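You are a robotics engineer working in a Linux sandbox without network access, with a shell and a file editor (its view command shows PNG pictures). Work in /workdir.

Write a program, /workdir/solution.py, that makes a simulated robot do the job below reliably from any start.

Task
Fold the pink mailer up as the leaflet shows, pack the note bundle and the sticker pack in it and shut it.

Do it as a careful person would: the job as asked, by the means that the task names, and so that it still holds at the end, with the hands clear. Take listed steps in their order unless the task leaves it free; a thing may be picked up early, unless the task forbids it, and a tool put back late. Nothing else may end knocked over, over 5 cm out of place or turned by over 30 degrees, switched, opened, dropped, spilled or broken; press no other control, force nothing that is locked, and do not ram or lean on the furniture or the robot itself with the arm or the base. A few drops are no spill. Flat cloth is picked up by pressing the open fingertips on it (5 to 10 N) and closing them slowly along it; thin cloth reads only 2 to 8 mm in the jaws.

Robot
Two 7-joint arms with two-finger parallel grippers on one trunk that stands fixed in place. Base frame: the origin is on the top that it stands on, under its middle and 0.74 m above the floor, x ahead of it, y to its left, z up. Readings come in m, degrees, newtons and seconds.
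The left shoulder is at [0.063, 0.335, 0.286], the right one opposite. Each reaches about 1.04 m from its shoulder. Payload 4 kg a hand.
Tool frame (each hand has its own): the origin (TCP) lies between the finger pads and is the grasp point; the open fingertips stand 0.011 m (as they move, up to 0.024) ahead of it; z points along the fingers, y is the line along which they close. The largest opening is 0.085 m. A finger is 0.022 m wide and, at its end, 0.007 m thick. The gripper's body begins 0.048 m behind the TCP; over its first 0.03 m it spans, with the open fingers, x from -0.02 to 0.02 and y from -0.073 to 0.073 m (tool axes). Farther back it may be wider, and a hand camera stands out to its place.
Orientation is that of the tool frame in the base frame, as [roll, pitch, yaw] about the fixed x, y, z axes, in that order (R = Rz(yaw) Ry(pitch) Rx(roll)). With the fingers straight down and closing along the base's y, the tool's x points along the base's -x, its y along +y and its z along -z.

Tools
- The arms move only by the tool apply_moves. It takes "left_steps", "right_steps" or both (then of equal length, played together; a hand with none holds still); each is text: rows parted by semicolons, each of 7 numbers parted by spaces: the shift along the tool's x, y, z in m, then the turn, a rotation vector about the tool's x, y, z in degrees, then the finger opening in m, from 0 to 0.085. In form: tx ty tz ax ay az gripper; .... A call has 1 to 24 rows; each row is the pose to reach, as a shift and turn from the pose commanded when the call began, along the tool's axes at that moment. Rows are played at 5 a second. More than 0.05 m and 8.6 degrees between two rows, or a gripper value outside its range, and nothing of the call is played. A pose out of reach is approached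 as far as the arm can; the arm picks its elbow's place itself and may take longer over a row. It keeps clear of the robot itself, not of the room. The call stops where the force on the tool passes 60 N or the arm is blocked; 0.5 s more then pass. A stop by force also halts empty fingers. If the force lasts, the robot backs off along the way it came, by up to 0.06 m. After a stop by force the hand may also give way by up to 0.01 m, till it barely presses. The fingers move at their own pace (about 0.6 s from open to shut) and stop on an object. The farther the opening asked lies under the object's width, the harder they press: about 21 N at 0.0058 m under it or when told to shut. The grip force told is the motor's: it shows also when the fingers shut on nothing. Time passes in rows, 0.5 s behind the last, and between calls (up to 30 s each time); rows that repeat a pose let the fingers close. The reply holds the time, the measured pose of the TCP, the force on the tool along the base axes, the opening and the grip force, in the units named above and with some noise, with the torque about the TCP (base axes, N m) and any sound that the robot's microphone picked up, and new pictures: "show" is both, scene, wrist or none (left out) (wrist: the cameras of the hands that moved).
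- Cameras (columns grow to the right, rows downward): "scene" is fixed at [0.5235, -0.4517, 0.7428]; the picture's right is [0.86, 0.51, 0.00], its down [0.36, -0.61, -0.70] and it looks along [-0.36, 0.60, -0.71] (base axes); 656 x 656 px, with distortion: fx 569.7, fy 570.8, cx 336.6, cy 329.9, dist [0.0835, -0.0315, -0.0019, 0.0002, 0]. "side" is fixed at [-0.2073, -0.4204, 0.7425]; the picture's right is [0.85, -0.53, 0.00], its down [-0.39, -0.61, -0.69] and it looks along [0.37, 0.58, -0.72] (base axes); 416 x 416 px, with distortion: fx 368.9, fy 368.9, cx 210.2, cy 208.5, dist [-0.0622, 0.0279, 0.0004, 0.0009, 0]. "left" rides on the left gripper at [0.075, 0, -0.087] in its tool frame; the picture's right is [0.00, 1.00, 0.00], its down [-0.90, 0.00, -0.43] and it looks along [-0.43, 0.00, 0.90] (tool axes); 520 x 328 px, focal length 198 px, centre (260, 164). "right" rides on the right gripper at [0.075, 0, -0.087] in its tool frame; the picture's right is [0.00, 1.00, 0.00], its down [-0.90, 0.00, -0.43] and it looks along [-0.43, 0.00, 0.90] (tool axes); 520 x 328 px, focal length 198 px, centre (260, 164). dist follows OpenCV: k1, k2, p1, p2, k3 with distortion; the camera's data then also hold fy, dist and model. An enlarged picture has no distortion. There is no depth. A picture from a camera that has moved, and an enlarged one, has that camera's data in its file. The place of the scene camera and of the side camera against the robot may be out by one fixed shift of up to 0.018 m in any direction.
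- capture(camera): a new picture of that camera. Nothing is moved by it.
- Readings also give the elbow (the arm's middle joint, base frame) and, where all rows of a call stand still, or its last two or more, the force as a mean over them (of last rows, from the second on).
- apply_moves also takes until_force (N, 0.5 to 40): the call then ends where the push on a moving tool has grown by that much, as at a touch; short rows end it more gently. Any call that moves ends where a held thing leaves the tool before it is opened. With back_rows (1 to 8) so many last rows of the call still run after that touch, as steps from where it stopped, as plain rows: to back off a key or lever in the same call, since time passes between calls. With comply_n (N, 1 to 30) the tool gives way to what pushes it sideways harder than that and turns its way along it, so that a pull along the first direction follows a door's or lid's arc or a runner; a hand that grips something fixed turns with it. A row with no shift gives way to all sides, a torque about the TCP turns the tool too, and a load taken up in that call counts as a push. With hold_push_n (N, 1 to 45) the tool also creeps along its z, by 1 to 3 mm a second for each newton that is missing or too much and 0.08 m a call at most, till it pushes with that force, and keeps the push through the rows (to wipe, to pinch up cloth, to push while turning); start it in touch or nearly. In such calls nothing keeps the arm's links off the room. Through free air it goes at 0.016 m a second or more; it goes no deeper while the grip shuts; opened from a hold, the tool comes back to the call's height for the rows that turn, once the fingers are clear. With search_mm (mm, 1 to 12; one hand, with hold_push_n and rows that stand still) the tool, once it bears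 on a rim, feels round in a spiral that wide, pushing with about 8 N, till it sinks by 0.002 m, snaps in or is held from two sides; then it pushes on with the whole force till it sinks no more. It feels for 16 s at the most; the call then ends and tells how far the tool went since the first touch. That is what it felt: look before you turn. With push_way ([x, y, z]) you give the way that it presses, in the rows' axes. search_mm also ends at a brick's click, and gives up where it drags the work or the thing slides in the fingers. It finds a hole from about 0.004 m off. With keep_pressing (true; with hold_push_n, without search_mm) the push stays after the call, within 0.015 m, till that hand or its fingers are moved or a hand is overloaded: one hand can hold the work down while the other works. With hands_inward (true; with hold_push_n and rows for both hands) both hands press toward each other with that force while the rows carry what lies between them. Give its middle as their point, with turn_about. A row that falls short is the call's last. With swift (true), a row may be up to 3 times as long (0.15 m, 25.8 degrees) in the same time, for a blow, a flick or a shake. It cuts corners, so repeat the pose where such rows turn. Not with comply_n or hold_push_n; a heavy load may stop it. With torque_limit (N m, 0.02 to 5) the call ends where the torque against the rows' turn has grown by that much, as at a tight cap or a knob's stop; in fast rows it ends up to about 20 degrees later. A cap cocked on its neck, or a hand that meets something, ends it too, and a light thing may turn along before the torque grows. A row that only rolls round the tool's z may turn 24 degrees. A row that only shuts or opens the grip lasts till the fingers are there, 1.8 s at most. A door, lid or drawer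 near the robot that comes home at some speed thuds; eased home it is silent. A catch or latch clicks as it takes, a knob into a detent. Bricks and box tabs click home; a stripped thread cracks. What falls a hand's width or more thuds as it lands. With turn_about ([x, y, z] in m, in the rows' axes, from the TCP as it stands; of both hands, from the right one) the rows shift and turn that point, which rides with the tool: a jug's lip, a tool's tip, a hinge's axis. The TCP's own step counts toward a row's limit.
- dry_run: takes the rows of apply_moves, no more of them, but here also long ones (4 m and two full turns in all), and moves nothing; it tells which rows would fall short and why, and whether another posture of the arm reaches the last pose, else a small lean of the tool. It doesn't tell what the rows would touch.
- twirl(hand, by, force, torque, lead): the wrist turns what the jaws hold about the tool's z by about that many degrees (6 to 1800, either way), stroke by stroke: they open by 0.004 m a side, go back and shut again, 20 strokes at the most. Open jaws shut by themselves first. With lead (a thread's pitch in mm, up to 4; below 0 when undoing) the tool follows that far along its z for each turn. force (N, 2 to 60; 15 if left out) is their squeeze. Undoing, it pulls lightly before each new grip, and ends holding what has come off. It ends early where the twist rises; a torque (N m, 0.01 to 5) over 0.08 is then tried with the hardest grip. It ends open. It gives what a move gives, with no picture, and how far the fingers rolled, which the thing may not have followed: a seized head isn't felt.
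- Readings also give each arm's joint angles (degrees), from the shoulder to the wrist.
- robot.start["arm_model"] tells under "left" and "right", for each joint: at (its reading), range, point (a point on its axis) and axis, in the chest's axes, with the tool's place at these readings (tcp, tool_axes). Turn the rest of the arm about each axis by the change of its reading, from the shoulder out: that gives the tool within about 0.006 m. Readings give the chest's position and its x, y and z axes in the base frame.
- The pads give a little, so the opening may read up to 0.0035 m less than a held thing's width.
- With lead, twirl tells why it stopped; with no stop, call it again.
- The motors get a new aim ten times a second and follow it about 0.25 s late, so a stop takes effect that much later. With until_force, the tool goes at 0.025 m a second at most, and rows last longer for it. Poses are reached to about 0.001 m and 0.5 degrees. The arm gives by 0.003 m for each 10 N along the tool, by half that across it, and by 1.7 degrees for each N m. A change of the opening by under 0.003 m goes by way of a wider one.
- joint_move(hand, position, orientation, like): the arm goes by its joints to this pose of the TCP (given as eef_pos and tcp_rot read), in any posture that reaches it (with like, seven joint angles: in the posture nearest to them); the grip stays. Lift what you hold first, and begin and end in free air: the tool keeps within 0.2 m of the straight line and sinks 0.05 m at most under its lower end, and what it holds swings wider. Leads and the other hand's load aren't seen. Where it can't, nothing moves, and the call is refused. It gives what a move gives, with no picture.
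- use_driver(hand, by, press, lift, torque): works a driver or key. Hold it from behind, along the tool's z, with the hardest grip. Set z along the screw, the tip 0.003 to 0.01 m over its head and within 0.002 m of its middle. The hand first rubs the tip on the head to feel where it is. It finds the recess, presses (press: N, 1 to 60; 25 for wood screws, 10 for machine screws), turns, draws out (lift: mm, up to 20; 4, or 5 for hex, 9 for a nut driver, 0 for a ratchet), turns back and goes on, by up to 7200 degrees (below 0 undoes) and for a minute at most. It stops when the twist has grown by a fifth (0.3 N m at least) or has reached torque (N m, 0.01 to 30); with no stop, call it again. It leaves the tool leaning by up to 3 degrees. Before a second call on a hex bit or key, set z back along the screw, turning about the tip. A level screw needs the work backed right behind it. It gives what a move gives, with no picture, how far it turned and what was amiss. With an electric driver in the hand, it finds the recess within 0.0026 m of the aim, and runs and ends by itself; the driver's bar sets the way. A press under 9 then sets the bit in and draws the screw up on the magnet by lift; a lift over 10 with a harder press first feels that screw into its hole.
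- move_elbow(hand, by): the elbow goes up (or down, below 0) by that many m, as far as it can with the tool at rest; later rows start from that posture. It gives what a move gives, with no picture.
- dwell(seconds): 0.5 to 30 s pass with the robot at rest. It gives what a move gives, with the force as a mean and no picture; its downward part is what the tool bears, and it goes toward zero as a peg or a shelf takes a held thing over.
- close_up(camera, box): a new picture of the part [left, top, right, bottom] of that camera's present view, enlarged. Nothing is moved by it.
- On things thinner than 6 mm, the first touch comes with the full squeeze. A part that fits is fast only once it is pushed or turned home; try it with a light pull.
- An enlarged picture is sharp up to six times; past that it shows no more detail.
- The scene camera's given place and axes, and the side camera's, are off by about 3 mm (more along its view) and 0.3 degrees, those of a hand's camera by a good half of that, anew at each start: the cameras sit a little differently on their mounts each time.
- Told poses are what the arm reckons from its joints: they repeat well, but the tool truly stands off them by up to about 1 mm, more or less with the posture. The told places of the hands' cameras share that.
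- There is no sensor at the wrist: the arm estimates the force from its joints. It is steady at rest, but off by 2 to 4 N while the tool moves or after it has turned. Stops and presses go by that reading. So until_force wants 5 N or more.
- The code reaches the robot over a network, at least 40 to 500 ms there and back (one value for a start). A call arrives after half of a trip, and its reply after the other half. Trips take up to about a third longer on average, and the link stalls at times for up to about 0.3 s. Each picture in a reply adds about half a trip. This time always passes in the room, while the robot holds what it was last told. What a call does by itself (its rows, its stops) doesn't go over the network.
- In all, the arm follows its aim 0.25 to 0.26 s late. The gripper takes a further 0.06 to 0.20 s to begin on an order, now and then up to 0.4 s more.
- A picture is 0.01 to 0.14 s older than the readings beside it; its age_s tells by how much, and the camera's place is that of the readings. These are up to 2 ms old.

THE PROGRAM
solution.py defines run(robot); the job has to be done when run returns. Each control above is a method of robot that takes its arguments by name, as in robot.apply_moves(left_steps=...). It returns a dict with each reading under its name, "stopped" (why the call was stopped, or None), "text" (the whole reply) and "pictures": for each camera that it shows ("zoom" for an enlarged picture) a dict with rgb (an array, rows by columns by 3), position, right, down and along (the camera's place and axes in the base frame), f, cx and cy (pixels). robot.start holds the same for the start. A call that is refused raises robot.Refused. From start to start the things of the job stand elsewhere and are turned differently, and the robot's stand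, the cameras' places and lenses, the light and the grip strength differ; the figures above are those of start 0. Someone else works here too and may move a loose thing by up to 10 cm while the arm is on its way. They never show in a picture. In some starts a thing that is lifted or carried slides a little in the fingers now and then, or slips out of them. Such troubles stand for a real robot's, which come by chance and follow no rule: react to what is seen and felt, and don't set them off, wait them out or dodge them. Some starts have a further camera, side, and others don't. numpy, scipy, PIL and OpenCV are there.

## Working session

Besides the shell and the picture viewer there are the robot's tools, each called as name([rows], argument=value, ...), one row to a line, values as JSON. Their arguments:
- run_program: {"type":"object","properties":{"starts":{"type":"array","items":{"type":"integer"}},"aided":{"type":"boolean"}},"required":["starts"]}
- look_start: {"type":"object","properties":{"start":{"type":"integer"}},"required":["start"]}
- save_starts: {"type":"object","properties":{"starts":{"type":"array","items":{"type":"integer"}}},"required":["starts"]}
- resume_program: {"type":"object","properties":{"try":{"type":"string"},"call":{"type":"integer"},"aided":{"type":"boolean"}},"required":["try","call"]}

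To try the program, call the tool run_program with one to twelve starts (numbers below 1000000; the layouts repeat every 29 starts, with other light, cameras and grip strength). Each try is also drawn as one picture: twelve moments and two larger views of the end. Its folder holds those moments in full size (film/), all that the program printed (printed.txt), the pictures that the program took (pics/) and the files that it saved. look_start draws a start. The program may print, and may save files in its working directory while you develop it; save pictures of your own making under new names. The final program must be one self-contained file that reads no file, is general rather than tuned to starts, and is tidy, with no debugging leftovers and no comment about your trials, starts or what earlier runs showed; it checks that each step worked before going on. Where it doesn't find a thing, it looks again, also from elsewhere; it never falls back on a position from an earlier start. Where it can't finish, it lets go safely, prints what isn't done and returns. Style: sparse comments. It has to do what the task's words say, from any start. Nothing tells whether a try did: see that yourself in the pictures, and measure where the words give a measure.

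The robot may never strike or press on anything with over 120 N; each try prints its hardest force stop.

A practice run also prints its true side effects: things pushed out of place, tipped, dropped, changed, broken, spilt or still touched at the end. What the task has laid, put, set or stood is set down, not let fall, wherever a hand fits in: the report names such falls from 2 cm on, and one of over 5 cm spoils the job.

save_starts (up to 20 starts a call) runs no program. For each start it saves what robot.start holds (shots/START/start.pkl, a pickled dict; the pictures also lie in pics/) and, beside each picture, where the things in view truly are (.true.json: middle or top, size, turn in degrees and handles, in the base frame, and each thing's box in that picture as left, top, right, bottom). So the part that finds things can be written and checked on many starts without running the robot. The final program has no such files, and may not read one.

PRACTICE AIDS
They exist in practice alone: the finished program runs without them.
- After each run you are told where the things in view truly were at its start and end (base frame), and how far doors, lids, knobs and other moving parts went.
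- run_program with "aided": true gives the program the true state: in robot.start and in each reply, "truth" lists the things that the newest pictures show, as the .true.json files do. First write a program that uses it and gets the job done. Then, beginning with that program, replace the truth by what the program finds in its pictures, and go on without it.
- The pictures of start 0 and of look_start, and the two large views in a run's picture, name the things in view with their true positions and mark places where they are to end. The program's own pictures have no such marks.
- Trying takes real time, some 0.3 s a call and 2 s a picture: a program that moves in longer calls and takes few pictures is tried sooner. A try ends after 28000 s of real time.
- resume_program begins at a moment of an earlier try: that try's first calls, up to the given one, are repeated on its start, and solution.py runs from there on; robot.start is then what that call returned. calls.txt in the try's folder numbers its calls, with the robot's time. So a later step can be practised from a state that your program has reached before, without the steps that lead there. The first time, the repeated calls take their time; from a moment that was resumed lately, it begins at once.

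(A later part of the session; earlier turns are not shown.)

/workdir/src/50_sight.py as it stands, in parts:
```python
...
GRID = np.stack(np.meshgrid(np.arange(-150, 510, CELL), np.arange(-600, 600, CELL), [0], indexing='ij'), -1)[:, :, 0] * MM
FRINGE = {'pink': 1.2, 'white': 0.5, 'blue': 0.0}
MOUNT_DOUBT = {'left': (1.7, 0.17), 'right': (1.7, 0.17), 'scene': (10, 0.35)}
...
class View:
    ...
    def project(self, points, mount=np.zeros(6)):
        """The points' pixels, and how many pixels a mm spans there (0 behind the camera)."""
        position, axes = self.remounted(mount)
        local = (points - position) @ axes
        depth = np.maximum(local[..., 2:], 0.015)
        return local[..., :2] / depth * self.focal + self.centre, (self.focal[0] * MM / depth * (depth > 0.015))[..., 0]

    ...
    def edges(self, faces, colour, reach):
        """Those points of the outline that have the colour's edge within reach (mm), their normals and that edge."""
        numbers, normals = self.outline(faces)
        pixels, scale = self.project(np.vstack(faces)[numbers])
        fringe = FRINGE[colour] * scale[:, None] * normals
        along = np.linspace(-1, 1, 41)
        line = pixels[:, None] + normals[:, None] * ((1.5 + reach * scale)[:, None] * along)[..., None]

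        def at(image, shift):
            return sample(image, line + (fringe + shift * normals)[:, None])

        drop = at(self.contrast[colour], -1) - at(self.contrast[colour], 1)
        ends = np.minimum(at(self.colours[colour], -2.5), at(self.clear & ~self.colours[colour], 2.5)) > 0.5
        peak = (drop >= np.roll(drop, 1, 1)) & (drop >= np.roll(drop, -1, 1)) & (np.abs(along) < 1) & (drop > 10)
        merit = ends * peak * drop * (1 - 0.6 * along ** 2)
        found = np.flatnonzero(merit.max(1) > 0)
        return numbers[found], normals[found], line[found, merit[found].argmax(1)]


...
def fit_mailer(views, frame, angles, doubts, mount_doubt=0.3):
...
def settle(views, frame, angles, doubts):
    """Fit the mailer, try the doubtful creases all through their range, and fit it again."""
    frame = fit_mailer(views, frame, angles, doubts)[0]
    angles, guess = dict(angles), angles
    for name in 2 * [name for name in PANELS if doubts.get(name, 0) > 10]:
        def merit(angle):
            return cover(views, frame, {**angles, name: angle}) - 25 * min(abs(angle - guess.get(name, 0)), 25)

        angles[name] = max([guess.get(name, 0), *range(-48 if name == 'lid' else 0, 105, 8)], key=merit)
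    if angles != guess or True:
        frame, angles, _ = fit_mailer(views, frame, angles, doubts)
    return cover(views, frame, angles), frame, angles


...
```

```bash
cd /workdir && cat src/40_arms.py src/20_body.py; cat tmp/vd.py tmp/v1.py tmp/v4.py tmp/v2.py
```

```text
# ---------------------------------------------------------------- moving the arms

def mirrored(x, y, z, azimuth):
    return {hand: TABLE.pose((x, y * SIGN[hand], z), azimuth * SIGN[hand], width=85) for hand in HANDS}


REST = mirrored(280, 150, 210, 90)
AWAY = mirrored(330, 320, 240, 60)
FAR = mirrored(270, 520, 260, 40)
SURVEY = [mirrored(310, 190, 300, 10), mirrored(310, 190, 300, 110)]
LOAD = chain((-0.03, 0, 0.01), (0.03, 0, 0.01), 0.024, 4)


def blend(a, b, f):
    turn = Rotation.from_matrix(a.R.T @ b.R).as_rotvec()
    return Pose(a.p + f * (b.p - a.p), a.R @ Rotation.from_rotvec(f * turn).as_matrix(),
                a.width + f * (b.width - a.width))


def rows_between(a, b, step=0.045):
    turn = np.degrees(np.arccos(np.clip((np.trace(a.R.T @ b.R) - 1) / 2, -1, 1)))
    return max(np.linalg.norm(b.p - a.p) / step, turn / 8.2)


def swing(hand, a, b, roll, height, bulge, straight):
    """Rows that lift the fingertips to a height, go straight or round the shoulder and come down on b."""
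    ends = []
    for pose, joint in ((a, roll), (b, posture(hand, b)[1])):
        azimuth, lean = azimuth_and_lean(pose.R)
        w = pose.p - WRIST * pose.R[:, 2] - SHOULDER[hand]
        unwound = heading(w) - SIGN[hand] * joint
        ends.append([heading(w), np.hypot(*w[:2]), max(height, pose.tip[2]), unwound + wrap(azimuth - unwound),
                     *lean, pose.width, 180 * len(ends)])
    way = [a]
    for bearing, radius, level, azimuth, lx, ly, width, phase in np.linspace(*ends, 25):
        R = upright(azimuth, (lx, ly))
        wrist = SHOULDER[hand] + (radius + bulge * sin(phase)) * np.array([cos(bearing), sin(bearing), 0])
        pose = Pose(a.p + (b.p - a.p) * phase / 180 + X * bulge * sin(phase) if straight else wrist + WRIST * R[:, 2], R, width)
        way.append(pose.shifted(Z * (level - pose.tip[2])))
    way.append(b)
    cost = np.cumsum([0] + [rows_between(p, q) + 1e-9 for p, q in zip(way, way[1:])])
    marks = np.interp(np.linspace(0, cost[-1], int(cost[-1] * 1.02) + 2)[1:], cost, np.arange(len(way)))
    return [blend(way[int(m)], way[min(int(m) + 1, len(way) - 1)], m % 1) for m in marks]


def lack_of_room(gaps):
    """By how much a way comes nearer to something than 2 cm, or than its own ends are."""
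    return np.clip(min(gaps[0], gaps[-1]) - 0.002, -0.008, 0.02) - min(gaps)


class Arms:
    def __init__(self, robot):
        self.robot = robot
        self.reading = robot.start
        self.aim = {hand: self.measured(hand) for hand in HANDS}
        self.laden = None
        self.anchored = set()
        self.clicks = 0

    def measured(self, hand):
        R = Rotation.from_euler('xyz', self.reading[hand + '_tcp_rot'], degrees=True).as_matrix()
        return Pose(np.array(self.reading[hand + '_eef_pos']), R, float(np.clip(self.reading[hand + '_width'], 0, 0.085)))

    def force(self, hand):
        return np.array(self.reading[hand + '_wrist_force'])

    def resync(self, hands):
        for hand in hands:
            self.aim[hand] = self.measured(hand)._replace(width=self.aim[hand].width)

    def _play(self, rows, **options):
        for hand, poses in rows.items():
            p, R, _ = self.aim[hand]
            options[hand + '_steps'] = '; '.join(' '.join('%.5f' % v for v in (
                *R.T @ (pose.p - p), *Rotation.from_matrix(R.T @ pose.R).as_rotvec(degrees=True),
                np.clip(pose.width, 0, 0.085))) for pose in poses)
        self.reading = self.robot.apply_moves(**options)
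        stop = self.reading['stopped']
        done = len(next(iter(rows.values())))
        if stop:
            told = re.search(r'in row (\d+)', self.reading['text'])
            done = min(done, int(told.group(1))) if told else done
        for hand, poses in rows.items():
            self.aim[hand] = poses[done - 1]
        self.anchored -= set(rows)
        if stop:
            self.resync(set(HANDS) - self.anchored)
        self.clicks += self.reading['text'].partition('heard:')[2].partition('\n')[0].count('click')
        return done, stop

    def _rows(self, paths, step):
        rows = {hand: [self.aim[hand]] for hand in paths}
        for i in range(max(map(len, paths.values()))):
            legs = {hand: (rows[hand][-1], path[min(i, len(path) - 1)]) for hand, path in paths.items()}
            count = max(int(rows_between(a, b, step * MM) - 1e-6) + 1 for a, b in legs.values())
            for hand, (a, b) in legs.items():
                rows[hand] += [blend(a, b, (k + 1) / count) for k in range(count)]
        return {hand: poses[1:] for hand, poses in rows.items()}

    def move(self, paths, step=45, hold=0, **options):
        """Lead the hands through their poses in step with each other, by step mm a row; tells whether a touch ended it."""
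        rows = self._rows({hand: [path] if isinstance(path, Pose) else path for hand, path in paths.items()}, step)
        rows = {hand: poses + poses[-1:] * hold for hand, poses in rows.items()}
        stops = 0
        while any(rows.values()):
            still = {hand: [pose] for hand, pose in self.aim.items() if hand not in self.anchored}
            done, stop = self._play({hand: poses[:24] for hand, poses in rows.items()}, **options)
            if stop and 'left the tool' in str(stop) and stops < 8 and not self.laden:
                # Card that springs off a pad stops the call and slackens both hands.
                stops += 1
                rows = self._rows({**still, **{hand: poses[done - 1:] for hand, poses in rows.items()}}, step)
            elif stop and 'until_force' in options:
                return True
            elif stop:
                raise Trouble('a move was stopped: %s' % stop)
            elif 'out of reach' in self.reading['text']:
                self.resync(rows)
                raise OutOfReach('a hand fell short of its place')
            else:
                rows = {hand: poses[done:] for hand, poses in rows.items()}
        return False

    def grip(self, widths, hold=1):
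        self.move({hand: self.aim[hand].opened(mm) for hand, mm in widths.items()}, hold=hold)

    def wait(self, seconds):
        self.reading = self.robot.dwell(seconds=seconds)

    def anchor(self, hand, newtons):
        """Keep a hand pressing down till it is next moved, also when the other one is stopped."""
        aim = self.aim[hand]
        self._play({hand: [aim] * 3}, hold_push_n=newtons, push_way=(aim.R.T @ -Z).tolist(), keep_pressing=True)
        self.anchored = {hand}

    def route(self, hand, start, goal, obstacles, floor, laden=False):
        """The first swing that keeps clear, or else the clearest one, with its lack of room."""
        roll = self.reading[hand + '_joint angles'][6] if start is self.aim[hand] else posture(hand, start)[1]
        routes = []
        laden = laden or hand == self.laden
        load = LOAD if laden else LOAD[:0]
        for height, bulge in product((0.0, 0.07, 0.12, 0.18, 0.25), (0, 0.05, 0.1, 0.15) if laden else (0, 0.1)):
            rows = swing(hand, start, goal, roll, max(height, floor), bulge, laden)
            balls = [np.vstack([moving_balls(hand, pose), carried(load, pose)]) for pose in [start] + rows]
            balls = [b for ends in zip(balls, balls[1:]) for b in np.linspace(*ends, 4, endpoint=False)] + balls[-1:]
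            lack = max(lack_of_room([gap(b, group) for b in balls]) for group in obstacles)
            routes.append((max(lack, -MM * min(posture(hand, pose)[2] for pose in rows), 0), rows))
            if routes[-1][0] == 0:
                break
        return min(routes, key=lambda route: route[0])

    def _plans(self, goals, obstacles, floor):
        """Ways to the goals, each with its lack of room: together, in turn, or with one hand stepping aside first."""
        def in_turn(*legs):
            at, lack, moves = dict(self.aim), 0.0, []
            for hand, goal in legs:
                other = arm_balls(OTHER[hand], at[OTHER[hand]])
                route = self.route(hand, at[hand], goal, obstacles + [other], floor)
                at[hand], lack = goal, max(lack, route[0])
                moves.append({hand: route[1]})
            return lack, moves

        if len(goals) == 2:
            lacks, ways = zip(*(self.route(hand, self.aim[hand], goals[hand], obstacles, floor) for hand in HANDS))
            spare = [max(map(len, ways)) - len(way) for way in ways]
            for waits in ((0, 0), spare, (spare[0] + 6, 0), (0, spare[1] + 6)):
                left, right = ([self.aim[hand]] * (wait + 1) + way for hand, wait, way in zip(HANDS, waits, ways))
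                gaps = [gap(arm_balls('left', left[min(i, len(left) - 1)]), arm_balls('right', right[min(i, len(right) - 1)]))
                        for i in range(max(len(left), len(right)))]
                yield max(*lacks, lack_of_room(gaps)), [{'left': left[1:], 'right': right[1:]}]
        for order in permutations(goals.items()):
            yield in_turn(*order)
        ends = {**self.aim, **goals}
        for hand in HANDS:
            yield in_turn((hand, AWAY[hand]), (OTHER[hand], ends[OTHER[hand]]), (hand, ends[hand]))
        for out, back in product(permutations(AWAY.items()), permutations(ends.items())):
            yield in_turn(*out, *back)

    def travel(self, goals, obstacles, floor):
        self.resync(goals)
        best = (np.inf, [])
        for plan in self._plans(goals, [FIXTURES] + obstacles, floor):
            best = min(best, plan, key=lambda p: p[0] + 0.001 * len(p[1]))
            if best[0] <= 0.003:
                break
        if best[0] > 0.008:
            raise OutOfReach('there is no clear way for the hands')
        for paths in best[1]:
            self.move(paths)
        self.resync(goals)


# ---------------------------------------------------------------- the robot's body

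UPPER_ARM, FOREARM, WRIST = 0.4208, 0.3143, 0.3095
SHOULDER = {hand: np.array([0.06, 0.33 * SIGN[hand], 0.2857]) for hand in HANDS}
CAMERA_AT = np.array([0.075, 0.0, -0.087])
CAMERA_AXES = np.array([[0, 1, 0], [-0.902, 0, -0.431], [-0.431, 0, 0.902]]).T
HAND_BALLS = MM * np.array([
    [0, 20, -72, 22], [0, -20, -72, 22], [0, 0, -125, 42], [0, 0, -165, 46], [0, 0, -210, 46], [0, 0, -260, 48],
    [0, 0, -310, 60], [-40, 0, -95, 20], [-40, 0, -112, 20], [81, 0, -100, 23], [52, 0, -110, 14],
    [58, 27, -154, 25], [58, -27, -154, 25], [58, 0, -154, 25]])


def chain(a, b, radius, count):
    return np.c_[np.linspace(a, b, count), np.full(count, radius)]


POST = np.vstack([chain([0, 0, 0.02], [0, 0, 0.06], 0.052, 3), chain([0, 0, 0.12], [-0.16, 0, 0.6], 0.025, 16)]
                 + [chain([-0.08, y, 0.108], [0.058, y, 0.108], 0.019, 8) for y in (-0.017, 0.017)])


def posture(hand, pose):
    """The elbow's place, the last joint's angle and the margin (degrees) left to the elbow's and wrist's limits."""
    w = pose.p - WRIST * pose.R[:, 2] - SHOULDER[hand]
    d = np.clip(np.linalg.norm(w), 0.15, UPPER_ARM + FOREARM - 0.001)
    n = unit(w)
    along = (UPPER_ARM ** 2 - FOREARM ** 2 + d * d) / (2 * d)
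    elbow = along * n + np.sqrt(UPPER_ARM ** 2 - along ** 2) * unit(Z - n * n[2] + 1e-9)
    fore = unit(n * d - elbow)
    bend = np.degrees(np.arccos(fore @ elbow / UPPER_ARM))
    flex = np.degrees(np.arccos(np.clip(fore @ pose.R[:, 2], -1, 1)))
    roll = SIGN[hand] * -heading(pose.R.T @ fore)
    return elbow + SHOULDER[hand], roll, min(144 - bend, bend - 25, 115 - flex, flex - 12)


def carried(balls, pose):
    return np.c_[balls[:, :3] @ pose.R.T + pose.p, balls[:, 3]]


def hand_balls(pose):
    half, tip = pose.width / 2, tip_ahead(pose.width)
    pivot = np.array([0, half + 0.018, tip - 0.053, 0.015])
    knuckle = np.array([0, 0.046 + 0.2 * half, -0.062 - 0.35 * half, 0.019])
    finger = np.array([[0, half + 0.001, tip - 0.011, 0.011], [0, half + 0.002, tip - 0.029, 0.012],
                       pivot, (pivot + knuckle) / 2, knuckle])
    return carried(np.vstack([finger, finger * [1, -1, 1, 1], HAND_BALLS]), pose)


def moving_balls(hand, pose):
    return np.vstack([hand_balls(pose), chain(pose.p - WRIST * pose.R[:, 2], posture(hand, pose)[0], 0.055, 7)])


def pedestal(hand):
    return chain(SHOULDER[hand] * [1, 1, 0], SHOULDER[hand], 0.062, 9)


def arm_balls(hand, pose):
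    return np.vstack([moving_balls(hand, pose), chain(SHOULDER[hand], posture(hand, pose)[0], 0.065, 8)])


FIXTURES = np.vstack([POST, pedestal('left'), pedestal('right')])


def gap(a, b):
    if not len(a) or not len(b):
        return 1.0
    return float((cdist(a[:, :3], b[:, :3]) - a[:, 3:] - b[:, 3]).min())


def comfort(hand, path):
    """Above 0 where a hand can follow these poses clear of its limits and the robot; 1 is ample."""
    _, rolls, margins = zip(*(posture(hand, pose) for pose in path))
    rolls = np.degrees(np.unwrap(np.radians(rolls)))
    room = min(gap(hand_balls(pose), FIXTURES) for pose in path)
    return min(min(margins) / 8, (168 - np.abs(rolls).max()) / 25, (room - 0.004) / 0.025, 1.0)


def sprawl(path):
    """How far the hand strays low down beyond the cleared part of the table, where other things may stand."""
    balls = np.vstack([hand_balls(pose) for pose in path])
    x, y, z, r = balls[balls[:, 2] - balls[:, 3] < 0.27].T
    return float(np.max([x + r - 0.40 - 0.3 * z, -0.07 - x + r, np.abs(y) + r - 0.39 - 2 * np.maximum(z - r - 0.13, 0)],
                        initial=0.0))


# dataset helpers for offline vision
exec(open('/workdir/tmp/fake.py').read())
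np.set_printoptions(precision=2,suppress=True,linewidth=200)
def rec(f):
    r=pickle.load(open(f,'rb'))
    for c in r['pics'].values(): c['rgb']=cv2.imdecode(c['rgb'],1)
    r['hands']={h:Pose(*v) for h,v in r['hands'].items()}; return r
def recs(run): return [rec(f) for f in sorted(glob.glob(f'/workdir/runs/{run}/look*.pkl'))]
RUNS=sorted({f.split('/')[-2] for f in glob.glob('/workdir/runs/*/look001.pkl')})
def shot(n):
    r=Fake(n); T=things(n); F=lambda t:(*t['centre'][:2],t['yaw'])
    return dict(pics={k:v for k,v in r.start['pictures'].items() if k!='side'},hands=r.pose,tframe=F(T['pink mailer']),tangles={},titems={k:F(T[k]) for k in ITEMS if k in T})
def short(k): return k if isinstance(k,str) else ''.join(w[0] for w in k[0].split())+'-+'[k[1]>0]
def views_of(r,mounts=None):
    body=np.vstack([FIXTURES]+[arm_balls(h,r['hands'][h]) for h in HANDS])
    return [View(c,p,body,(mounts or {}).get(c,np.zeros(6))) for c,p in r['pics'].items()]
def err(f,t,sym=360):
    t=Frame(*t); return np.r_[t.local((f.x,f.y,0))[:2],(f.yaw-t.yaw+sym/2)%sym-sym/2]
def draw(r,v,faces,size=640,colour='pink',reach=3):
    p=r['pics'][v.camera]; im=p['rgb']
    if 'dist' in p: im=cv2.undistort(im,np.vstack([np.c_[np.diag(v.focal),v.centre],Z]),np.array(p['dist']))
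    im=im[:,:,::-1].copy(); im[~v.clear]=im[~v.clear]*0.7+np.array([60,20,0])
    px,sc=v.project(np.vstack(faces)); q=px[sc>0].clip(0,v.shape[::-1]); c=(q.min(0)+q.max(0))/2; k=size/((q.max(0)-q.min(0)).max()+30)
    out=cv2.warpAffine(im,np.c_[np.eye(2)*k,size/2-k*c],(size,size),flags=cv2.INTER_CUBIC)
    f,n,t=v.edges(faces,colour,reach); T=lambda a:tuple(np.round((a-c)*k+size/2).astype(int).tolist())
    for a in px[sc>0]: cv2.circle(out,T(a),1,(255,0,0),-1)
    for a in t: cv2.circle(out,T(a),1,(0,255,255),-1)
    return out
def calib(R):
    V=views_of(R[0])+views_of(R[1]); H=[v for v in V if v.camera!='scene']; m,f=find_mailer(H,{},range(-180,180,5)); f=fit_mailer(H,f,{},{},1)[0]; return calibrate(V,f)
exec(open('/workdir/tmp/vd.py').read())
def views_of(r,mounts=None):
    body=np.vstack([FIXTURES]+[arm_balls(h,r['hands'][h]) for h in HANDS])
    return [View(c,p,body,(mounts or {}).get(c,np.zeros(6))) for c,p in r['pics'].items()]
def err(f,t,sym=360):
    t=Frame(*t); return np.r_[t.local((f.x,f.y,0))[:2],(f.yaw-t.yaw+sym/2)%sym-sym/2]
if __name__=='__main__':
  for run in ['050_start30','050_start51','050_start58','056_start32','056_start56','056_start57','047_start42']:
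    R=[rec(f) for f in sorted(glob.glob(f'/workdir/runs/{run}/look*.pkl'))[:2]]; t0=time.time()
    V=views_of(R[0])+views_of(R[1]); t1=time.time()
    m,f=scan(V,[('card',card_balls(TABLE,{})[:,:3]/MM)],range(-180,180,5)); t2=time.time()
    g,_,M=fit_mailer(V,f,{},{},1); t3=time.time()
    I=[find_item(V,k) for k in ITEMS]
    print(run,'%.2f'%m,err(f,R[1]['tframe']).round(),err(g,R[1]['tframe']),*['%.2f %s'%(q[0],err(q[1],R[1]['titems'][k],180).round(1)) for q,k in zip(I,ITEMS)],np.diff([t0,t1,t2,t3,time.time()]).round(1),M['left'].round(1),M['scene'].round(1)[:3])
exec(open('/workdir/tmp/vd.py').read())
for run in sys.argv[1:]:
    R=recs(run); M=calib(R); print('##',run,(views_of(R[0])[2].axes@M['scene'][:3]).round(1))
    for i,r in enumerate(R):
        if i<2: continue
        t0=time.time(); V=views_of(r,M); A=r['angles']; pl=placements(A)
        doubts={n:20 if n in r['unsure'] else 3 for n in PANELS if n!='base' and (n in r['unsure'] or on_panel(pl[n],PANELS[n].outline)[:,2].max()>6)}
        c,f,a=settle(V,Frame(*r['frame']),A,doubts); T=r['tangles']
        print(i,r['tag'].replace('/achieve','').replace('/main','').replace('arrive','A').replace('inspect','I')[:16],err(f,r['tframe']).round(1),'%.2f'%support(V,card_faces(f,a),'pink'),' '.join('%s%s=%.0f(%.0f)'%('*'*(n in r['unsure']),short(n),a[n],T[n]) for n in doubts if n in T and abs(a[n]-T[n])>3),'%.0fs'%(time.time()-t0))
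exec(open('/workdir/tmp/vd.py').read())
R=recs(sys.argv[1]); M=calib(R); o=[]
for a in sys.argv[2:]:
    r=R[int(a[:-1])]; o.append(draw(r,views_of(r,M)['lrs'.index(a[-1])],card_faces(Frame(*r['tframe']),r['tangles']),size=600,reach=5))
while len(o)%3: o.append(o[0]*0)
cv2.imwrite('m.png',np.vstack([np.hstack(o[i:i+3]) for i in range(0,len(o),3)]))
```

```bash
cd /workdir && cat tmp/ed.py tmp/fake.py | head -50; python - <<'E'
import re
p='src/50_sight.py'; s=open(p).read()
s=s.replace("""        pixels, scale = self.project(np.vstack(faces)[numbers])
        fringe = FRINGE[colour] * scale[:, None] * normals
""","""        points = np.vstack(faces)[numbers]
        pixels, scale = self.project(points)
        fringe = FRINGE[colour] * (1 + scale * (points[:, 2] < 0.005))[:, None] * normals
""").replace("FRINGE = {'pink': 1.2, 'white': 0.5, 'blue': 0.0}","FRINGE = {'pink': 0.55, 'white': 0.4, 'blue': 0.0}")
s=s.replace("""    if angles != guess or True:
        frame, angles, _ = fit_mailer(views, frame, angles, doubts)
""","""    frame, angles, _ = fit_mailer(views, frame, angles, doubts)
""")
open(p,'w').write(s)
E
cd tmp; (python v4.py 056_start56 > o1.txt &  python v4.py 050_start51 > o2.txt; wait); cat o1.txt o2.txt
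```

```text
def sub(p,*pairs):
    s=open(p).read()
    for a,b in zip(pairs[::2],pairs[1::2]):
        assert s.count(a)==1,(p,a,s.count(a)); s=s.replace(a,b)
    open(p,'w').write(s)
def cut(p,a,b,new):
    s=open(p).read(); i=s.index(a); j=s.index(b,i) if b else len(s); open(p,'w').write(s[:i]+new+s[j:])
# kinematic stand-in for the robot, to check planning code offline
import glob,os,sys,pickle,json,time
os.chdir('/workdir/tmp')
for f in sorted(glob.glob('/workdir/src/[0-8]*.py')): exec(compile(open(f).read(),f,'exec'))
def things(n):
    T={}
    for f in glob.glob(f'/workdir/shots/{n}/pics/*.true.json'):
        for t in json.load(open(f))['things']: T[t['name']]=t
    return T
class Fake:
    class Refused(Exception): pass
    def __init__(s,n):
        s.start=pickle.load(open(f'/workdir/shots/{n}/start.pkl','rb')); s.t=0; s.pose=Arms(s).aim; s.reset()
    def reset(s): s.m=dict(margin=99,j7=0,fix=1,hands=1,sprawl=0,low=1)
    def apply_moves(s,**kw):
        rows={}
        for h in HANDS:
            if h+'_steps' in kw:
                p,R,_=s.pose[h]; A=np.array([[float(v) for v in r.split()] for r in kw[h+'_steps'].split(';')]); assert len(A)<=24
                rows[h]=[Pose(p+R@a[:3],R@Rotation.from_rotvec(a[3:6],degrees=True).as_matrix(),a[6]) for a in A]
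        for i in range(len(A)):
            for h in rows:
                assert rows_between(s.pose[h],rows[h][i],0.048)<1.04
                s.pose[h]=q=rows[h][i]; _,r,m=posture(h,q); M=s.m
                M['margin']=min(M['margin'],m); M['fix']=min(M['fix'],gap(hand_balls(q),FIXTURES)); M['sprawl']=max(M['sprawl'],sprawl([q]))
                if s.t>8: M['j7']=max(M['j7'],abs(r))
            s.m['hands']=min(s.m['hands'],gap(arm_balls('left',s.pose['left']),arm_balls('right',s.pose['right'])))
        s.t+=len(A)*0.2+0.7
        r=dict(stopped=None,text='',time_s=s.t)
        for h in HANDS:
            q=s.pose[h]; r.update({h+'_eef_pos':q.p,h+'_tcp_rot':Rotation.from_matrix(q.R).as_euler('xyz',degrees=True),h+'_width':q.width,h+'_wrist_force':[0,0,0],h+'_joint angles':[0]*6+[posture(h,q)[1]]})
        s.last=r; return r
    def dwell(s,seconds): return s.last
    def report(s,tag):
        M=s.m; o='%s t%.0f m%.0f j%.0f f%.0f h%.0f s%.0f |'%(tag,s.t,M['margin'],M['j7'],M['fix']*1e3,M['hands']*1e3,M['sprawl']*1e3); s.reset(); return o
def det(h,path):
    o=[]
    for p in path:
        e,r,m=posture(h,p); w=p.p-WRIST*p.R[:,2]; fore=unit(w-e); o.append((np.degrees(np.arccos(fore@unit(e-SHOULDER[h]))),np.degrees(np.arccos(fore@p.R[:,2])),abs(r),gap(hand_balls(p),FIXTURES)*1e3))
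    o=np.array(o); return 'bend<%.0f flex %.0f..%.0f roll<%.0f room %.0f'%(o[:,0].max(),o[:,1].min(),o[:,1].max(),o[:,2].max(),o[:,3].min())
## 056_start56 [  9.3 -10.3  -7.5]
2 A/move_item/clea [ 0.3 -1.3  0. ] 0.95  0s
3 I [ 0.1 -0.9  0. ] 0.97  0s
4 A/pin/raise_fron [ 0.6 -0.7  0.1] 0.94  0s
5 I [ 0.6 -0.3  0.1] 0.96 fe-=-9(-13) 0s
6 A/carry_blank [1.6 0.7 0.1] 0.96  0s
7 I [1.  0.8 0.2] 0.93  0s
8 A/pin/raise_back [0.8 0.3 0.1] 0.95  0s
9 I [0.7 1.2 0. ] 0.90 *flap=23(18) be+=-4(-10) be-=-7(-10) 1s
10 A/carry_blank [-0.4  0.6 -0.1] 0.92  0s
11 I [-0.2 -1.  -0. ] 0.97  0s
12 A/pin/fold_ears [ 0.6 -0.7  0.1] 0.88  0s
13 I [-0.  -0.9  0.1] 0.97 *fe-=82(70) *be-=95(89) 0s
14 A/pin/fold_ears [-0.8 -1.7 -0.1] 0.93  0s
15 I [ 0.  -1.3  0. ] 0.98 *fe+=78(71) *be+=94(89) 0s
16 A/pin/roll_side [ 0.3 -1.   0.1] 0.95  0s
17 roll_side [-0.5 -1.   0.1] 0.96 fe+=71(88) 0s
18 I [-0.4 -1.5 -0.2] 0.98 *fe+=85(90) *be+=86(90) *r+=54(89) 1s
19 A/pin/roll_side [ 0.3 -1.1 -0. ] 0.94  0s
20 roll_side [ 1.3 -1.3 -0.1] 0.95 fe-=71(88) 1s
21 I [ 0.1 -1.8 -0.2] 0.98 back=88(91) lid=-20(-24) fe+=86(90) r+=76(88) *fe-=85(90) *be-=84(90) *r-=56(87) 1s
22 A/move_item/pack [ 2.4 -0.1 -0.1] 0.95 r+=82(88) 0s
23 I [ 0.1 -2.1 -0.1] 0.98 back=88(91) lid=-20(-24) fe+=86(90) r+=78(88) fe-=86(90) be-=85(90) r-=80(87) 1s
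24 A/move_item/pack [ 0.4 -0.3 -0.1] 0.96 r+=82(88) 0s
25 I [ 0.2 -2.6 -0.2] 0.98 back=87(91) lid=-20(-24) fe+=86(90) be+=86(90) r+=80(88) fe-=85(90) be-=85(90) r-=79(87) 1s
26 A/lower_lid [ 0.  -1.9 -0.4] 0.96 r+=84(88) fe-=86(90) be-=86(90) 2s
27 I [-0.1 -1.4  0.1] 0.97 fe+=85(90) fe-=84(90) 2s
28 A/pin/tuck_flap [ 0.8 -0.8 -0. ] 0.94  1s
29 tuck_flap [ 0.3 -1.1  0. ] 0.95 be+=86(91) fe-=86(90) be-=86(90) 1s
30 I [-0.3 -1.7 -0. ] 0.98 front=91(87) *flap=85(89) r+=79(90) fe-=86(90) r-=81(87) 1s
## 050_start51 [ 0.2 10.3 -5. ]
2 A/move_item/clea [0.4 0.5 0.1] 0.93  0s
3 I [0.4 0.5 0.1] 0.98  0s
4 A/pin/raise_fron [ 0.7 -0.4  0. ] 0.90  0s
5 I [0.7 0.4 0.1] 0.89 fe+=-5(-10) 0s
6 A/carry_blank [0.6 0.3 0.1] 0.92  0s
7 I [-0.5  1.2  0. ] 0.95  0s
8 A/pin/raise_back [-0.6  0.9 -0. ] 0.96  0s
9 I [-0.4  1.  -0.1] 0.80 *flap=22(18) be+=-3(-6) be-=-0(-6) 1s
10 A/carry_blank [-1.8  1.1 -0.1] 0.75  0s
11 I [ 0.9 -0.  -0. ] 0.96 w-=-3(0) 0s
12 A/pin/fold_ears [1.4 0.3 0.1] 0.80 flap=13(18) 0s
13 I [ 0.6  0.2 -0.1] 0.91  0s
14 A/pin/fold_ears [-0.3  0.2 -0.1] 0.87  0s
15 I [0.5 0.1 0.2] 0.94 *fe+=77(70) *be+=94(89) 0s
16 A/pin/roll_side [0.4 0.5 0.1] 0.84  0s
17 roll_side [0.2 0.5 0. ] 0.94 fe+=70(86) 0s
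18 I [ 0.9 -0.2 -0. ] 0.95 *fe+=85(90) *be+=82(90) w+=4(0) *r+=90(95) *i+=90(84) 1s
19 A/pin/roll_side [ 0.7  0.4 -0.1] 0.92  0s
20 roll_side [1.5 0.7 0.1] 0.92 fe-=70(88) 1s
21 I [ 1.  -0.6  0.1] 0.92 back=86(89) be+=85(90) w+=5(0) *fe-=86(90) *be-=84(90) *r-=54(94) *i-=90(85) 2s
22 A/move_item/pack [-1.   0.7  0.3] 0.93  1s
23 I [ 1.2 -0.4  0.2] 0.94 back=86(89) w+=5(0) fe-=86(90) be-=86(90) 1s
24 A/move_item/pack [-0.6  1.6 -0. ] 0.89 fe+=85(90) be+=84(90) r+=98(95) 1s
25 I [ 1.  -0.7  0.2] 0.92 back=86(89) be+=83(90) w+=4(0) fe-=86(90) be-=85(90) w-=3(0) r-=91(94) 2s
26 A/move_item/pack [-0.9  0.1  0.4] 0.93 lid=-20(-23) 2s
27 I [ 0.9 -0.4  0. ] 0.89 back=86(89) be+=84(90) w+=4(0) be-=86(90) w-=3(0) 1s
28 A/lower_lid [ 0.6 -0.8  0.1] 0.90 fe+=86(90) be+=85(90) be-=86(90) 1s
29 I [ 1.   0.8 -0.3] 0.91 *lid=86(89) *flap=17(9) fe+=83(90) fe-=84(90) r-=89(94) 2s
30 A/pin/tuck_flap [1.8 0.4 0. ] 0.82 be+=86(90) 1s
31 tuck_flap [0.8 0.5 0.1] 0.91 fe+=85(90) be+=85(90) fe-=86(90) be-=86(90) 1s
32 I [0.3 0.6 0.3] 0.93 back=86(89) fe+=84(90) be+=83(90) fe-=86(90) be-=85(90) 1s
33 A/pin/tuck_flap [1.5 0.7 0.1] 0.82  0s
34 tuck_flap [ 0.9  0.8 -0.1] 0.87 fe-=86(90) 1s
35 I [0.4 0.6 0. ] 0.79 *lid=90(96) fe+=86(90) be+=84(90) fe-=86(90) be-=84(90) 1s
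```

```bash
cd /workdir && cat src/60_paths.py src/65_choose.py; cat mk.sh tmp/lg.sh tmp/last.sh
```

```text
# ---------------------------------------------------------------- finger paths

FRONT_SPOT = Frame(0.185, 0.07, -31)
BACK_SPOT = Frame(0.196, 0.07, -15)
WORK_SPOT = Frame(0.225, 0.0, 90)
FLAT_LANE = [Frame(0.115, -0.02, -75), Frame(0.13, 0.02, -52), Frame(0.205, 0.055, 0), Frame(0.21, 0.02, 60)]
RAISED_LANE = [Frame(0.2, 0.085, 25), Frame(0.25, 0.07, 62)]
PAD = 11
WALL_REST = 90


def nudge(frame, outward, across, away, z, lean=0, sideways=0):
    """Shut fingers whose inner tip edge stands so far away along outward, leaning outward and sideways."""
    out = np.array(outward, float)
    side = np.abs(out[::-1])
    tip = out * (away + PAD * cos(lean)) + side * across
    return frame.pose((*tip, z - PAD * sin(lean) + 6.5 * abs(sin(sideways))), heading(out), out * lean + side * sideways)


def edge_lift(finger, hinge, length, top=50):
    """Press on the cut edge of a flat panel and carry it up by friction; then drop back under the raised edge."""
    edge, radius = hinge + length, length - 8
    lift = [finger(edge + 5, -1.5)] + [finger(hinge + radius, -1.5)] * 3
    lift += [finger(hinge + radius * cos(a), radius * sin(a) - 1) for a in (5, *range(10, top + 1, 10))]
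    return finger(edge + 7, 12), lift, [finger(edge + 5, 40), finger(edge + 5, 1.5), finger(edge - 4, 1.5)]


def front_wall_paths(frame, across, sideways):
    def finger(away, z, lean=0):
        return nudge(frame, (0, -1), across, away, z, lean, sideways)

    def at(a):
        radius = np.interp(a, (28, 68), (50, 42))
        return finger(56 + radius * cos(a), radius * sin(a), min(30, a / 3))

    fold = [at(a) for a in range(28, 149, 10)]
    return (*edge_lift(finger, 56, 56.3), fold, [at(a) for a in (145, 130, 115, 105, 97, 90, 80, 70)] + [finger(85, 75, 20)])


def back_wall_paths(frame):
    """Raising the lid by its end gives the back wall enough of a set for the finger to get behind it."""
    def finger(away, z, lean=0):
        return nudge(frame, (0, 1), 0, away, z, lean, 10 + lean / 5)

    def at(a, radius=42):
        return finger(57 + radius * cos(a), radius * sin(a), 35)

    ready, lift, under = edge_lift(finger, 222.4, 50)
    scoop = [finger(262, 12, 10), finger(256, 28, 22), finger(240, 55, 35)]
    scoop += [at(a, np.interp(a, (30, 40, 100), (160, 153, 165))) for a in range(30, 101, 10)]
    # Back down along the same arc, or the hand would catch on the flap's edge.
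    behind = [at(a, 165) for a in range(85, 9, -15)]
    fold = [at(a) for a in range(40, 141, 10)] + [finger(20, 19.5, 30)]
    return ready, lift, under + scoop, behind + fold, [at(a) for a in (138, 125, 110, 95, 80)] + [at(32, 86), at(28, 128)]


def front_ear_paths(frame, side):
    def finger(x, y):
        return frame.pose((side * x, -y, 9), -90, (side * 20, -12))

    fold = [finger(*v) for v in ((124, 64), (122, 48), (115, 33), (105, 23), (93, 17), (80, 14), (67, 15), (58, 19), (50, 27))]
    return finger(122, 92), fold, [finger(x, 25) for x in (65, 100)] + [finger(125, 10)]


def back_ear_paths(frame, side):
    """The hand leans out of the way of the lid's wing and meets the ear low down, so that the wall stays up."""
    def finger(x, y, outward, forward):
        return frame.pose((side * x, y, 3.6 + PAD * sin(outward) + 6.5 * sin(forward)), 90 - side * 90,
                          (side * outward, -forward))

    behind = [finger(*v) for v in ((150, 20, 22, 22), (160, 60, 25, 33), (158, 100, 25, 38), (134, 100, 25, 37))]
    fold = [finger(*v) for v in ((134, 80, 25, 33), (134, 62, 25, 31), (131, 48, 24, 29), (124, 36, 22, 26), (114, 27, 19, 23),
                                 (104, 21, 15, 21), (94, 18, 12, 20), (80, 17, 11, 18), (66, 20, 11, 17), (57, 26, 11, 15),
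                                 (52, 33, 11, 15))]
    return behind, fold, [finger(x, 25, 11, 15) for x in (80, 102)] + [finger(125, 20, 11, 15)]


def squaring_path(frame, side):
    """Dab both ears in; then stroke down their sloping top edges, which draws the back and front walls upright."""
    dabs = [(118, -22, 70), (118, -22, 30), (84, -22, 30), (102, -22, 30), (116, 20, 30), (84, 24, 30), (102, 24, 30), (102, 30, 68)]
    strokes = [(86, y, z) for y, z in ((30, 68), (30, 57.5), (-2, 38.5), (-2, 60), (-30, 70), (-30, 59.5), (2, 40.5), (2, 75))]
    return [frame.pose((side * x, y, z), 90 - side * 90, (0, -12)) for x, y, z in dabs + strokes]


def astride(frame, side, x, z, width, lean=0, bow=46):
    """Fingers across a side wall, the outer one's lowest corner at x, z; the wrist leans outward and bows forward."""
    R = rot(Y, side * lean) @ upright(-90, (0, -bow))
    tip = (side * (x - width / 2 * cos(lean)), 23, z + width / 2 * sin(lean)) - PAD * R[:, 0]
    return frame.pose(tip, *azimuth_and_lean(R), width)


def side_wall_paths(frame, side):
    """The leading fingertip rolls the inner wall up and over; the other one comes down outside the outer wall.

    That one must keep the wall just short of upright: leaning in, it turns the ears under the inner wall, which jams.
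    """
    def finger(away, z):
        return nudge(frame, (side, 0), 0, away, z, 0, -16)

    def rolling(outer, slope, reach, lean=20, width=0):
        x = 85.7 + 61.9 * cos(outer) + reach * cos(slope) + 7.3 * sin(slope)
        z = 0.8 + 61.9 * sin(outer) + reach * sin(slope) - 7.3 * cos(slope)
        x, z = x + 6 * cos(lean) - 6.5 * sin(lean), max(z - 2 - 6 * sin(lean) - 6.5 * cos(lean), 4)
        return astride(frame, side, x + width * cos(lean), z - width * sin(lean), width, lean, 25)

    ready, lift, under = edge_lift(finger, 146, 55.7, 60)
    roll = [rolling(*v) for v in ((6, 42, 47), (15, 62, 42), (30, 90, 41), (42, 115, 41, 26, 16), (54, 137, 40, 32, 36),
                                  (68, 157, 36, 36, 50))]
    over = [astride(frame, side, *v) for v in ((99, 44, 40, 32, 25), (94, 45, 32, 27, 25), (88.5, 47, 32, 24, 25),
                                               (88, 47, 32, 10, 25), (88, 45, 32), (88, 24, 32), (90, 20, 24), (90, 16, 16))]
    return ready, lift, [under[0], rolling(0, 25, 78), rolling(0, 13, 71), rolling(0, 25, 50)], roll, over


def latch_paths(frame, side):
    """Astride the double wall and bowing far forward, the hand bears on its top with the palm; tried in a few ways."""
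    presses = [[astride(frame, side, x, z, width) for z in (14, -2)] for x, width in ((86.8, 7), (85, 3.8), (88.5, 7), (85, 7))]
    return presses, [astride(frame, side, 90.5, z, 14) for z in (21, 72)]


def base_hold(frame, side):
    return frame.pose((-side * 48, -3, THICK), 90 + side * 90, (-side * 10, -9))


def ear_hold_path(frame, side):
    """A fingertip on the far back ear keeps the back wall upright, so that the near ear lies low under the fold."""
    return [frame.pose((-side * x, y, z), 90 + side * 90, (-side * 6, -12))
            for x, y, z in ((52, -3, 70), (84, 32, 70), (84, 32, 57), (84, 18, 47))]


def glide(a, b, lane):
    """Frames from a to b, by way of those in the lane whose turn lies between theirs."""
    vias = [frame for frame in lane if min(a.yaw, b.yaw) + 8 < frame.yaw < max(a.yaw, b.yaw) - 8]
    stops = [a, *sorted(vias, key=lambda frame: abs(frame.yaw - a.yaw)), b]
    return [Frame(*v) for p, q in zip(stops, stops[1:]) for v in np.linspace(p, q, 6, endpoint=False)] + [b]


def peg(hand, frame, play=0):
    """Shut fingers that stand on the table in an inside corner of the flat blank, leaning over it to spare the elbow."""
    x, y, least = {'left': (-86 - play, 229 + play, 4), 'right': (112 + 1.7 * play, 118 + play / 2, 11)}[hand]
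    for lean in range(least, 36):
        pose = frame.pose((x, y, PAD * sin(lean) - 2.4), 90 - 90 * SIGN[hand], (SIGN[hand] * lean, 0))
        if np.linalg.norm(pose.backed(WRIST / MM).p - SHOULDER[hand]) > 0.27:
            break
    return pose


class Grasp(NamedTuple):
    hand: str
    width: float
    pick: Pose
    put: Pose
    wait: Pose


def item_grip(place, width, along, across, floor=0):
    """Fingers at two sides of an item, with the wrist leaning along and across them."""
    z = floor + 3 + PAD * abs(sin(along)) + max(1.5, width / 2 * abs(sin(across)))
    return place.pose((0, 0, z), 0, (along, across), width)


def wing_grip(frame, side, gape, wing, width, lean=None):
    """Fingers astride a wing from above; gape is the lid's angle from shut."""
    R, t = placements({'back': WALL_REST, 'lid': 180 - WALL_REST - gape, ('wing', side): wing})['wing', side]
    tip = on_panel((R, t), (side * (77.5 + 29), 112.9 + 71)) + Y * max(0, gape - 82) / 4
    return frame.pose(tip, 90 - side * (90 + wing), (0, gape - 90 if lean is None else lean), width)


def rim_hold(frame):
    return frame.pose((92, 0, 58), 0, (6, -12))


def lid_fingers(frame, front_tip, width):
    return frame.pose((-25, *(front_tip + width / 2 * np.array([cos(10), sin(10)]))), 180, (0, -10), width)


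def on_flap(frame, gape, flap, reach, width):
    """Open fingers over the lid, the front one so far down the flap's outer face."""
    slope = gape - flap
    clear = 0.8 + 6.5 * max(0, sin(slope + 10))
    return lid_fingers(frame, (56 - 109.5 * cos(gape) - reach * cos(slope) + clear * sin(slope),
                               57.7 + 109.5 * sin(gape) + reach * sin(slope) + clear * cos(slope)), width)


def lid_paths(frame):
    return [on_flap(frame, gape, 0, -14, 70) for gape in (60, 52, 45)], [on_flap(frame, gape, 0, -14, 70) for gape in (35, 24, 12, 1)]


def flap_crease_paths(frame, edge_z):
    """A push on the flap's free edge buckles the lid at the flap's crease."""
    def finger(away, z):
        return nudge(frame, (0, -1), -10, away, z, 0, -14)

    z = edge_z - 13
    return finger(116, 75), [finger(108, z), finger(88, z), finger(68, max(z / 2 + 30, 60)), finger(46, 60)], [finger(75, 62), finger(105, 75)]


def tuck_paths(frame, gape, flap):
    """The front fingertip folds the flap under; the rear one brings the lid down and then strokes it shut."""
    tuck = [on_flap(frame, *v) for v in ((gape, flap, 34, 70), (gape / 2 + 15, 78, 33, 64), (31, 96, 30, 56),
                                         (30, 115, 26, 50), (24, 114, 25, 50), (18, 108, 23, 50))]
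    return tuck[0].raised(30), tuck + [lid_fingers(frame, tip, 56) for tip in ((-72, 59), (-88, 50), (-90, 47))]


# ---------------------------------------------------------------- choosing hands and places

def best_of(choices):
    choices = list(choices)
    if not choices:
        raise Trouble('no hand has room for it')
    return max(choices, key=lambda choice: choice[0])


def choose_front_wall(frame):
    """The hand that lifts the front wall, the other one's hold on the base, and the lifting paths."""
    wall = np.vstack([card_balls(frame, {'front': a}, ['front']) for a in (110, 125, 142, 160)])
    pushes = []
    for hand, across, sideways in product(HANDS, (-25, 25, -55, 55), (0, -10, 10, -20, 20)):
        paths = front_wall_paths(frame, across, sideways)
        key = [paths[0], *paths[3][::3]]
        pushes.append((comfort(hand, key) - abs(sideways) / 50 - abs(across) / 200 - 3 * sprawl(key), hand, across, paths, key))
    best = (-np.inf,)
    for merit, hand, across, paths, key in sorted(pushes, key=lambda push: -push[0]):
        pusher = np.vstack([arm_balls(hand, pose) for pose in key])
        for x, azimuth, lx, ly in product((0.3, 1), range(0, 360, 30), (0, -15, 15), (0, 10)):
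            cost = np.hypot(lx, ly) / 100
            if merit + 1 - cost > best[0]:
                hold = frame.pose((x * across, 24, THICK), azimuth, (lx, ly))
                balls = arm_balls(OTHER[hand], hold)
                ease = min(comfort(OTHER[hand], [hold]), gap(balls, pusher) / 0.03, gap(balls, wall) / 0.008)
                cost += 5 * max(0, SIGN[hand] * (hold.backed(200).p[1] - paths[0].backed(200).p[1]))
                best = best_of([best, (merit + ease - cost, hand, hold, paths)])
    return best[1:]


def choose_carry(frames):
    """The hand that leads the blank through these frames by its front wall, and its path."""
    grips = []
    for hand, x, azimuth, lean in product(HANDS, (-30, 30, -60, 60), (0, 180), (0, -12, 12, -24, 24)):
        path = [frame.pose((x, -56.8, 26), azimuth, (lean, 0)) for frame in frames]
        grips.append((comfort(hand, [path[0].opened(36)] + path[::2]) - abs(lean) / 100 - abs(x) / 500, hand, path))
    return best_of(grips)[1:]


def sweep(frame):
    """Balls that cover the table wherever the blank and the fingers will pass."""
    flat = glide(frame, BACK_SPOT, FLAT_LANE)
    balls = [card_balls(at, {})[::2] for at in flat]
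    balls += [card_balls(at, {'back': 90, 'front': 90})[::2] for at in glide(BACK_SPOT, WORK_SPOT, RAISED_LANE)]
    fingers = [(frame if frame.yaw > -40 else FRONT_SPOT).at([(x, -130, 10) for x in (-55, 0, 55)]), BACK_SPOT.at([(0, 285, 10)]),
               WORK_SPOT.at([(side * x, y, 10) for side in (1, -1) for x, y in ((215, 0), (160, 100), (125, -90))])]
    return np.vstack(balls + [np.c_[points, np.full(len(points), 0.018)] for points in fingers])


def grasps(name, place, turns, targets, around):
    """Ways to move an item, best first; the hand may be turned against it by any of turns.

    A target is a place, the lean across it, its floor's height, what stands around it and a cost.
    """
    def ease(hand, pose, near):
        opened = pose.opened(pose.width / MM + 24)
        return min(comfort(hand, [opened, opened.backed(50)]), gap(hand_balls(opened), near) / 0.012,
                   gap(arm_balls(hand, pose), waiting[hand][-1][1]) / 0.03) - 3 * sprawl([opened])

    waiting = {hand: [(spot[OTHER[hand]], arm_balls(OTHER[hand], spot[OTHER[hand]])) for spot in (AWAY, FAR)] for hand in HANDS}
    ways = []
    for hand, along, turn in product(HANDS, (0, 12, -12, 21, -21, 30, -30), turns):
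        width = ITEMS[name][turn % 180 == 0]
        picks = [(item_grip(place.within(0, 0, turn), width, along, across), abs(across) / 25) for across in (0, -5, 5, -9, 9)]
        merit, pick = best_of((ease(hand, pose, around) - cost - abs(along) / 100, pose) for pose, cost in picks)
        best = (-1.0,)
        for target, across, floor, near, cost in targets if merit > -1 and width < 65 else ():
            if 1 - cost > best[0]:
                put = item_grip(target.within(0, 0, turn % 180), width, along, across, floor)
                best = best_of([best, (ease(hand, put, near) - cost - rows_between(pick, put, 1) / 200, put)])
        if len(best) > 1:
            ways.append((merit + best[0] + min(merit, best[0]) - width / 100, hand, width, pick, best[1]))
    for _, hand, width, pick, put in sorted(ways, key=lambda way: -way[0]):
        arm = np.vstack([arm_balls(hand, pose) for pose in (pick.raised(50), put.raised(50))])
        yield Grasp(hand, width, pick, put, best_of((min(gap(arm, balls), 0.05), pose) for pose, balls in waiting[hand])[1])
#!/bin/bash
cd /workdir; cat src/[0-8]*.py src/dev.py "$@" > solution.py
#!/bin/bash
# lg.sh runprefix [grep pattern]
for R in /workdir/runs/$1*; do echo "## $(basename $R)"; cat $R/log.txt | sed -E 's/ w0.0//g; s/ w85.[0-9]//g; s/ z1 t0//; s/\[ +/[/g; s/  +/ /g; /LOOK/s/ l\[.*\] \(/ (/; s/; the commanded pose is now the measured one//' | grep -E "${2:-.}" | cut -c1-${W:-230}; done
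#!/bin/bash
# log of the newest run and a montage of its pictures
cd /workdir; R=$(ls -d runs/* | tail -1); echo $R; cat $R/log.txt 2>/dev/null | sed -E 's/ w0.0//g; s/ z1 t0//; s/\[ +/[/g; s/  +/ /g' | cut -c1-${W:-330}
F=$(ls $R/pics/*.png | grep -v /000_ | tail -${3:-12}); [ -n "$F" ] && python3 tmp/mont.py tmp/m.png ${1:-4} ${2:-400} $F
```

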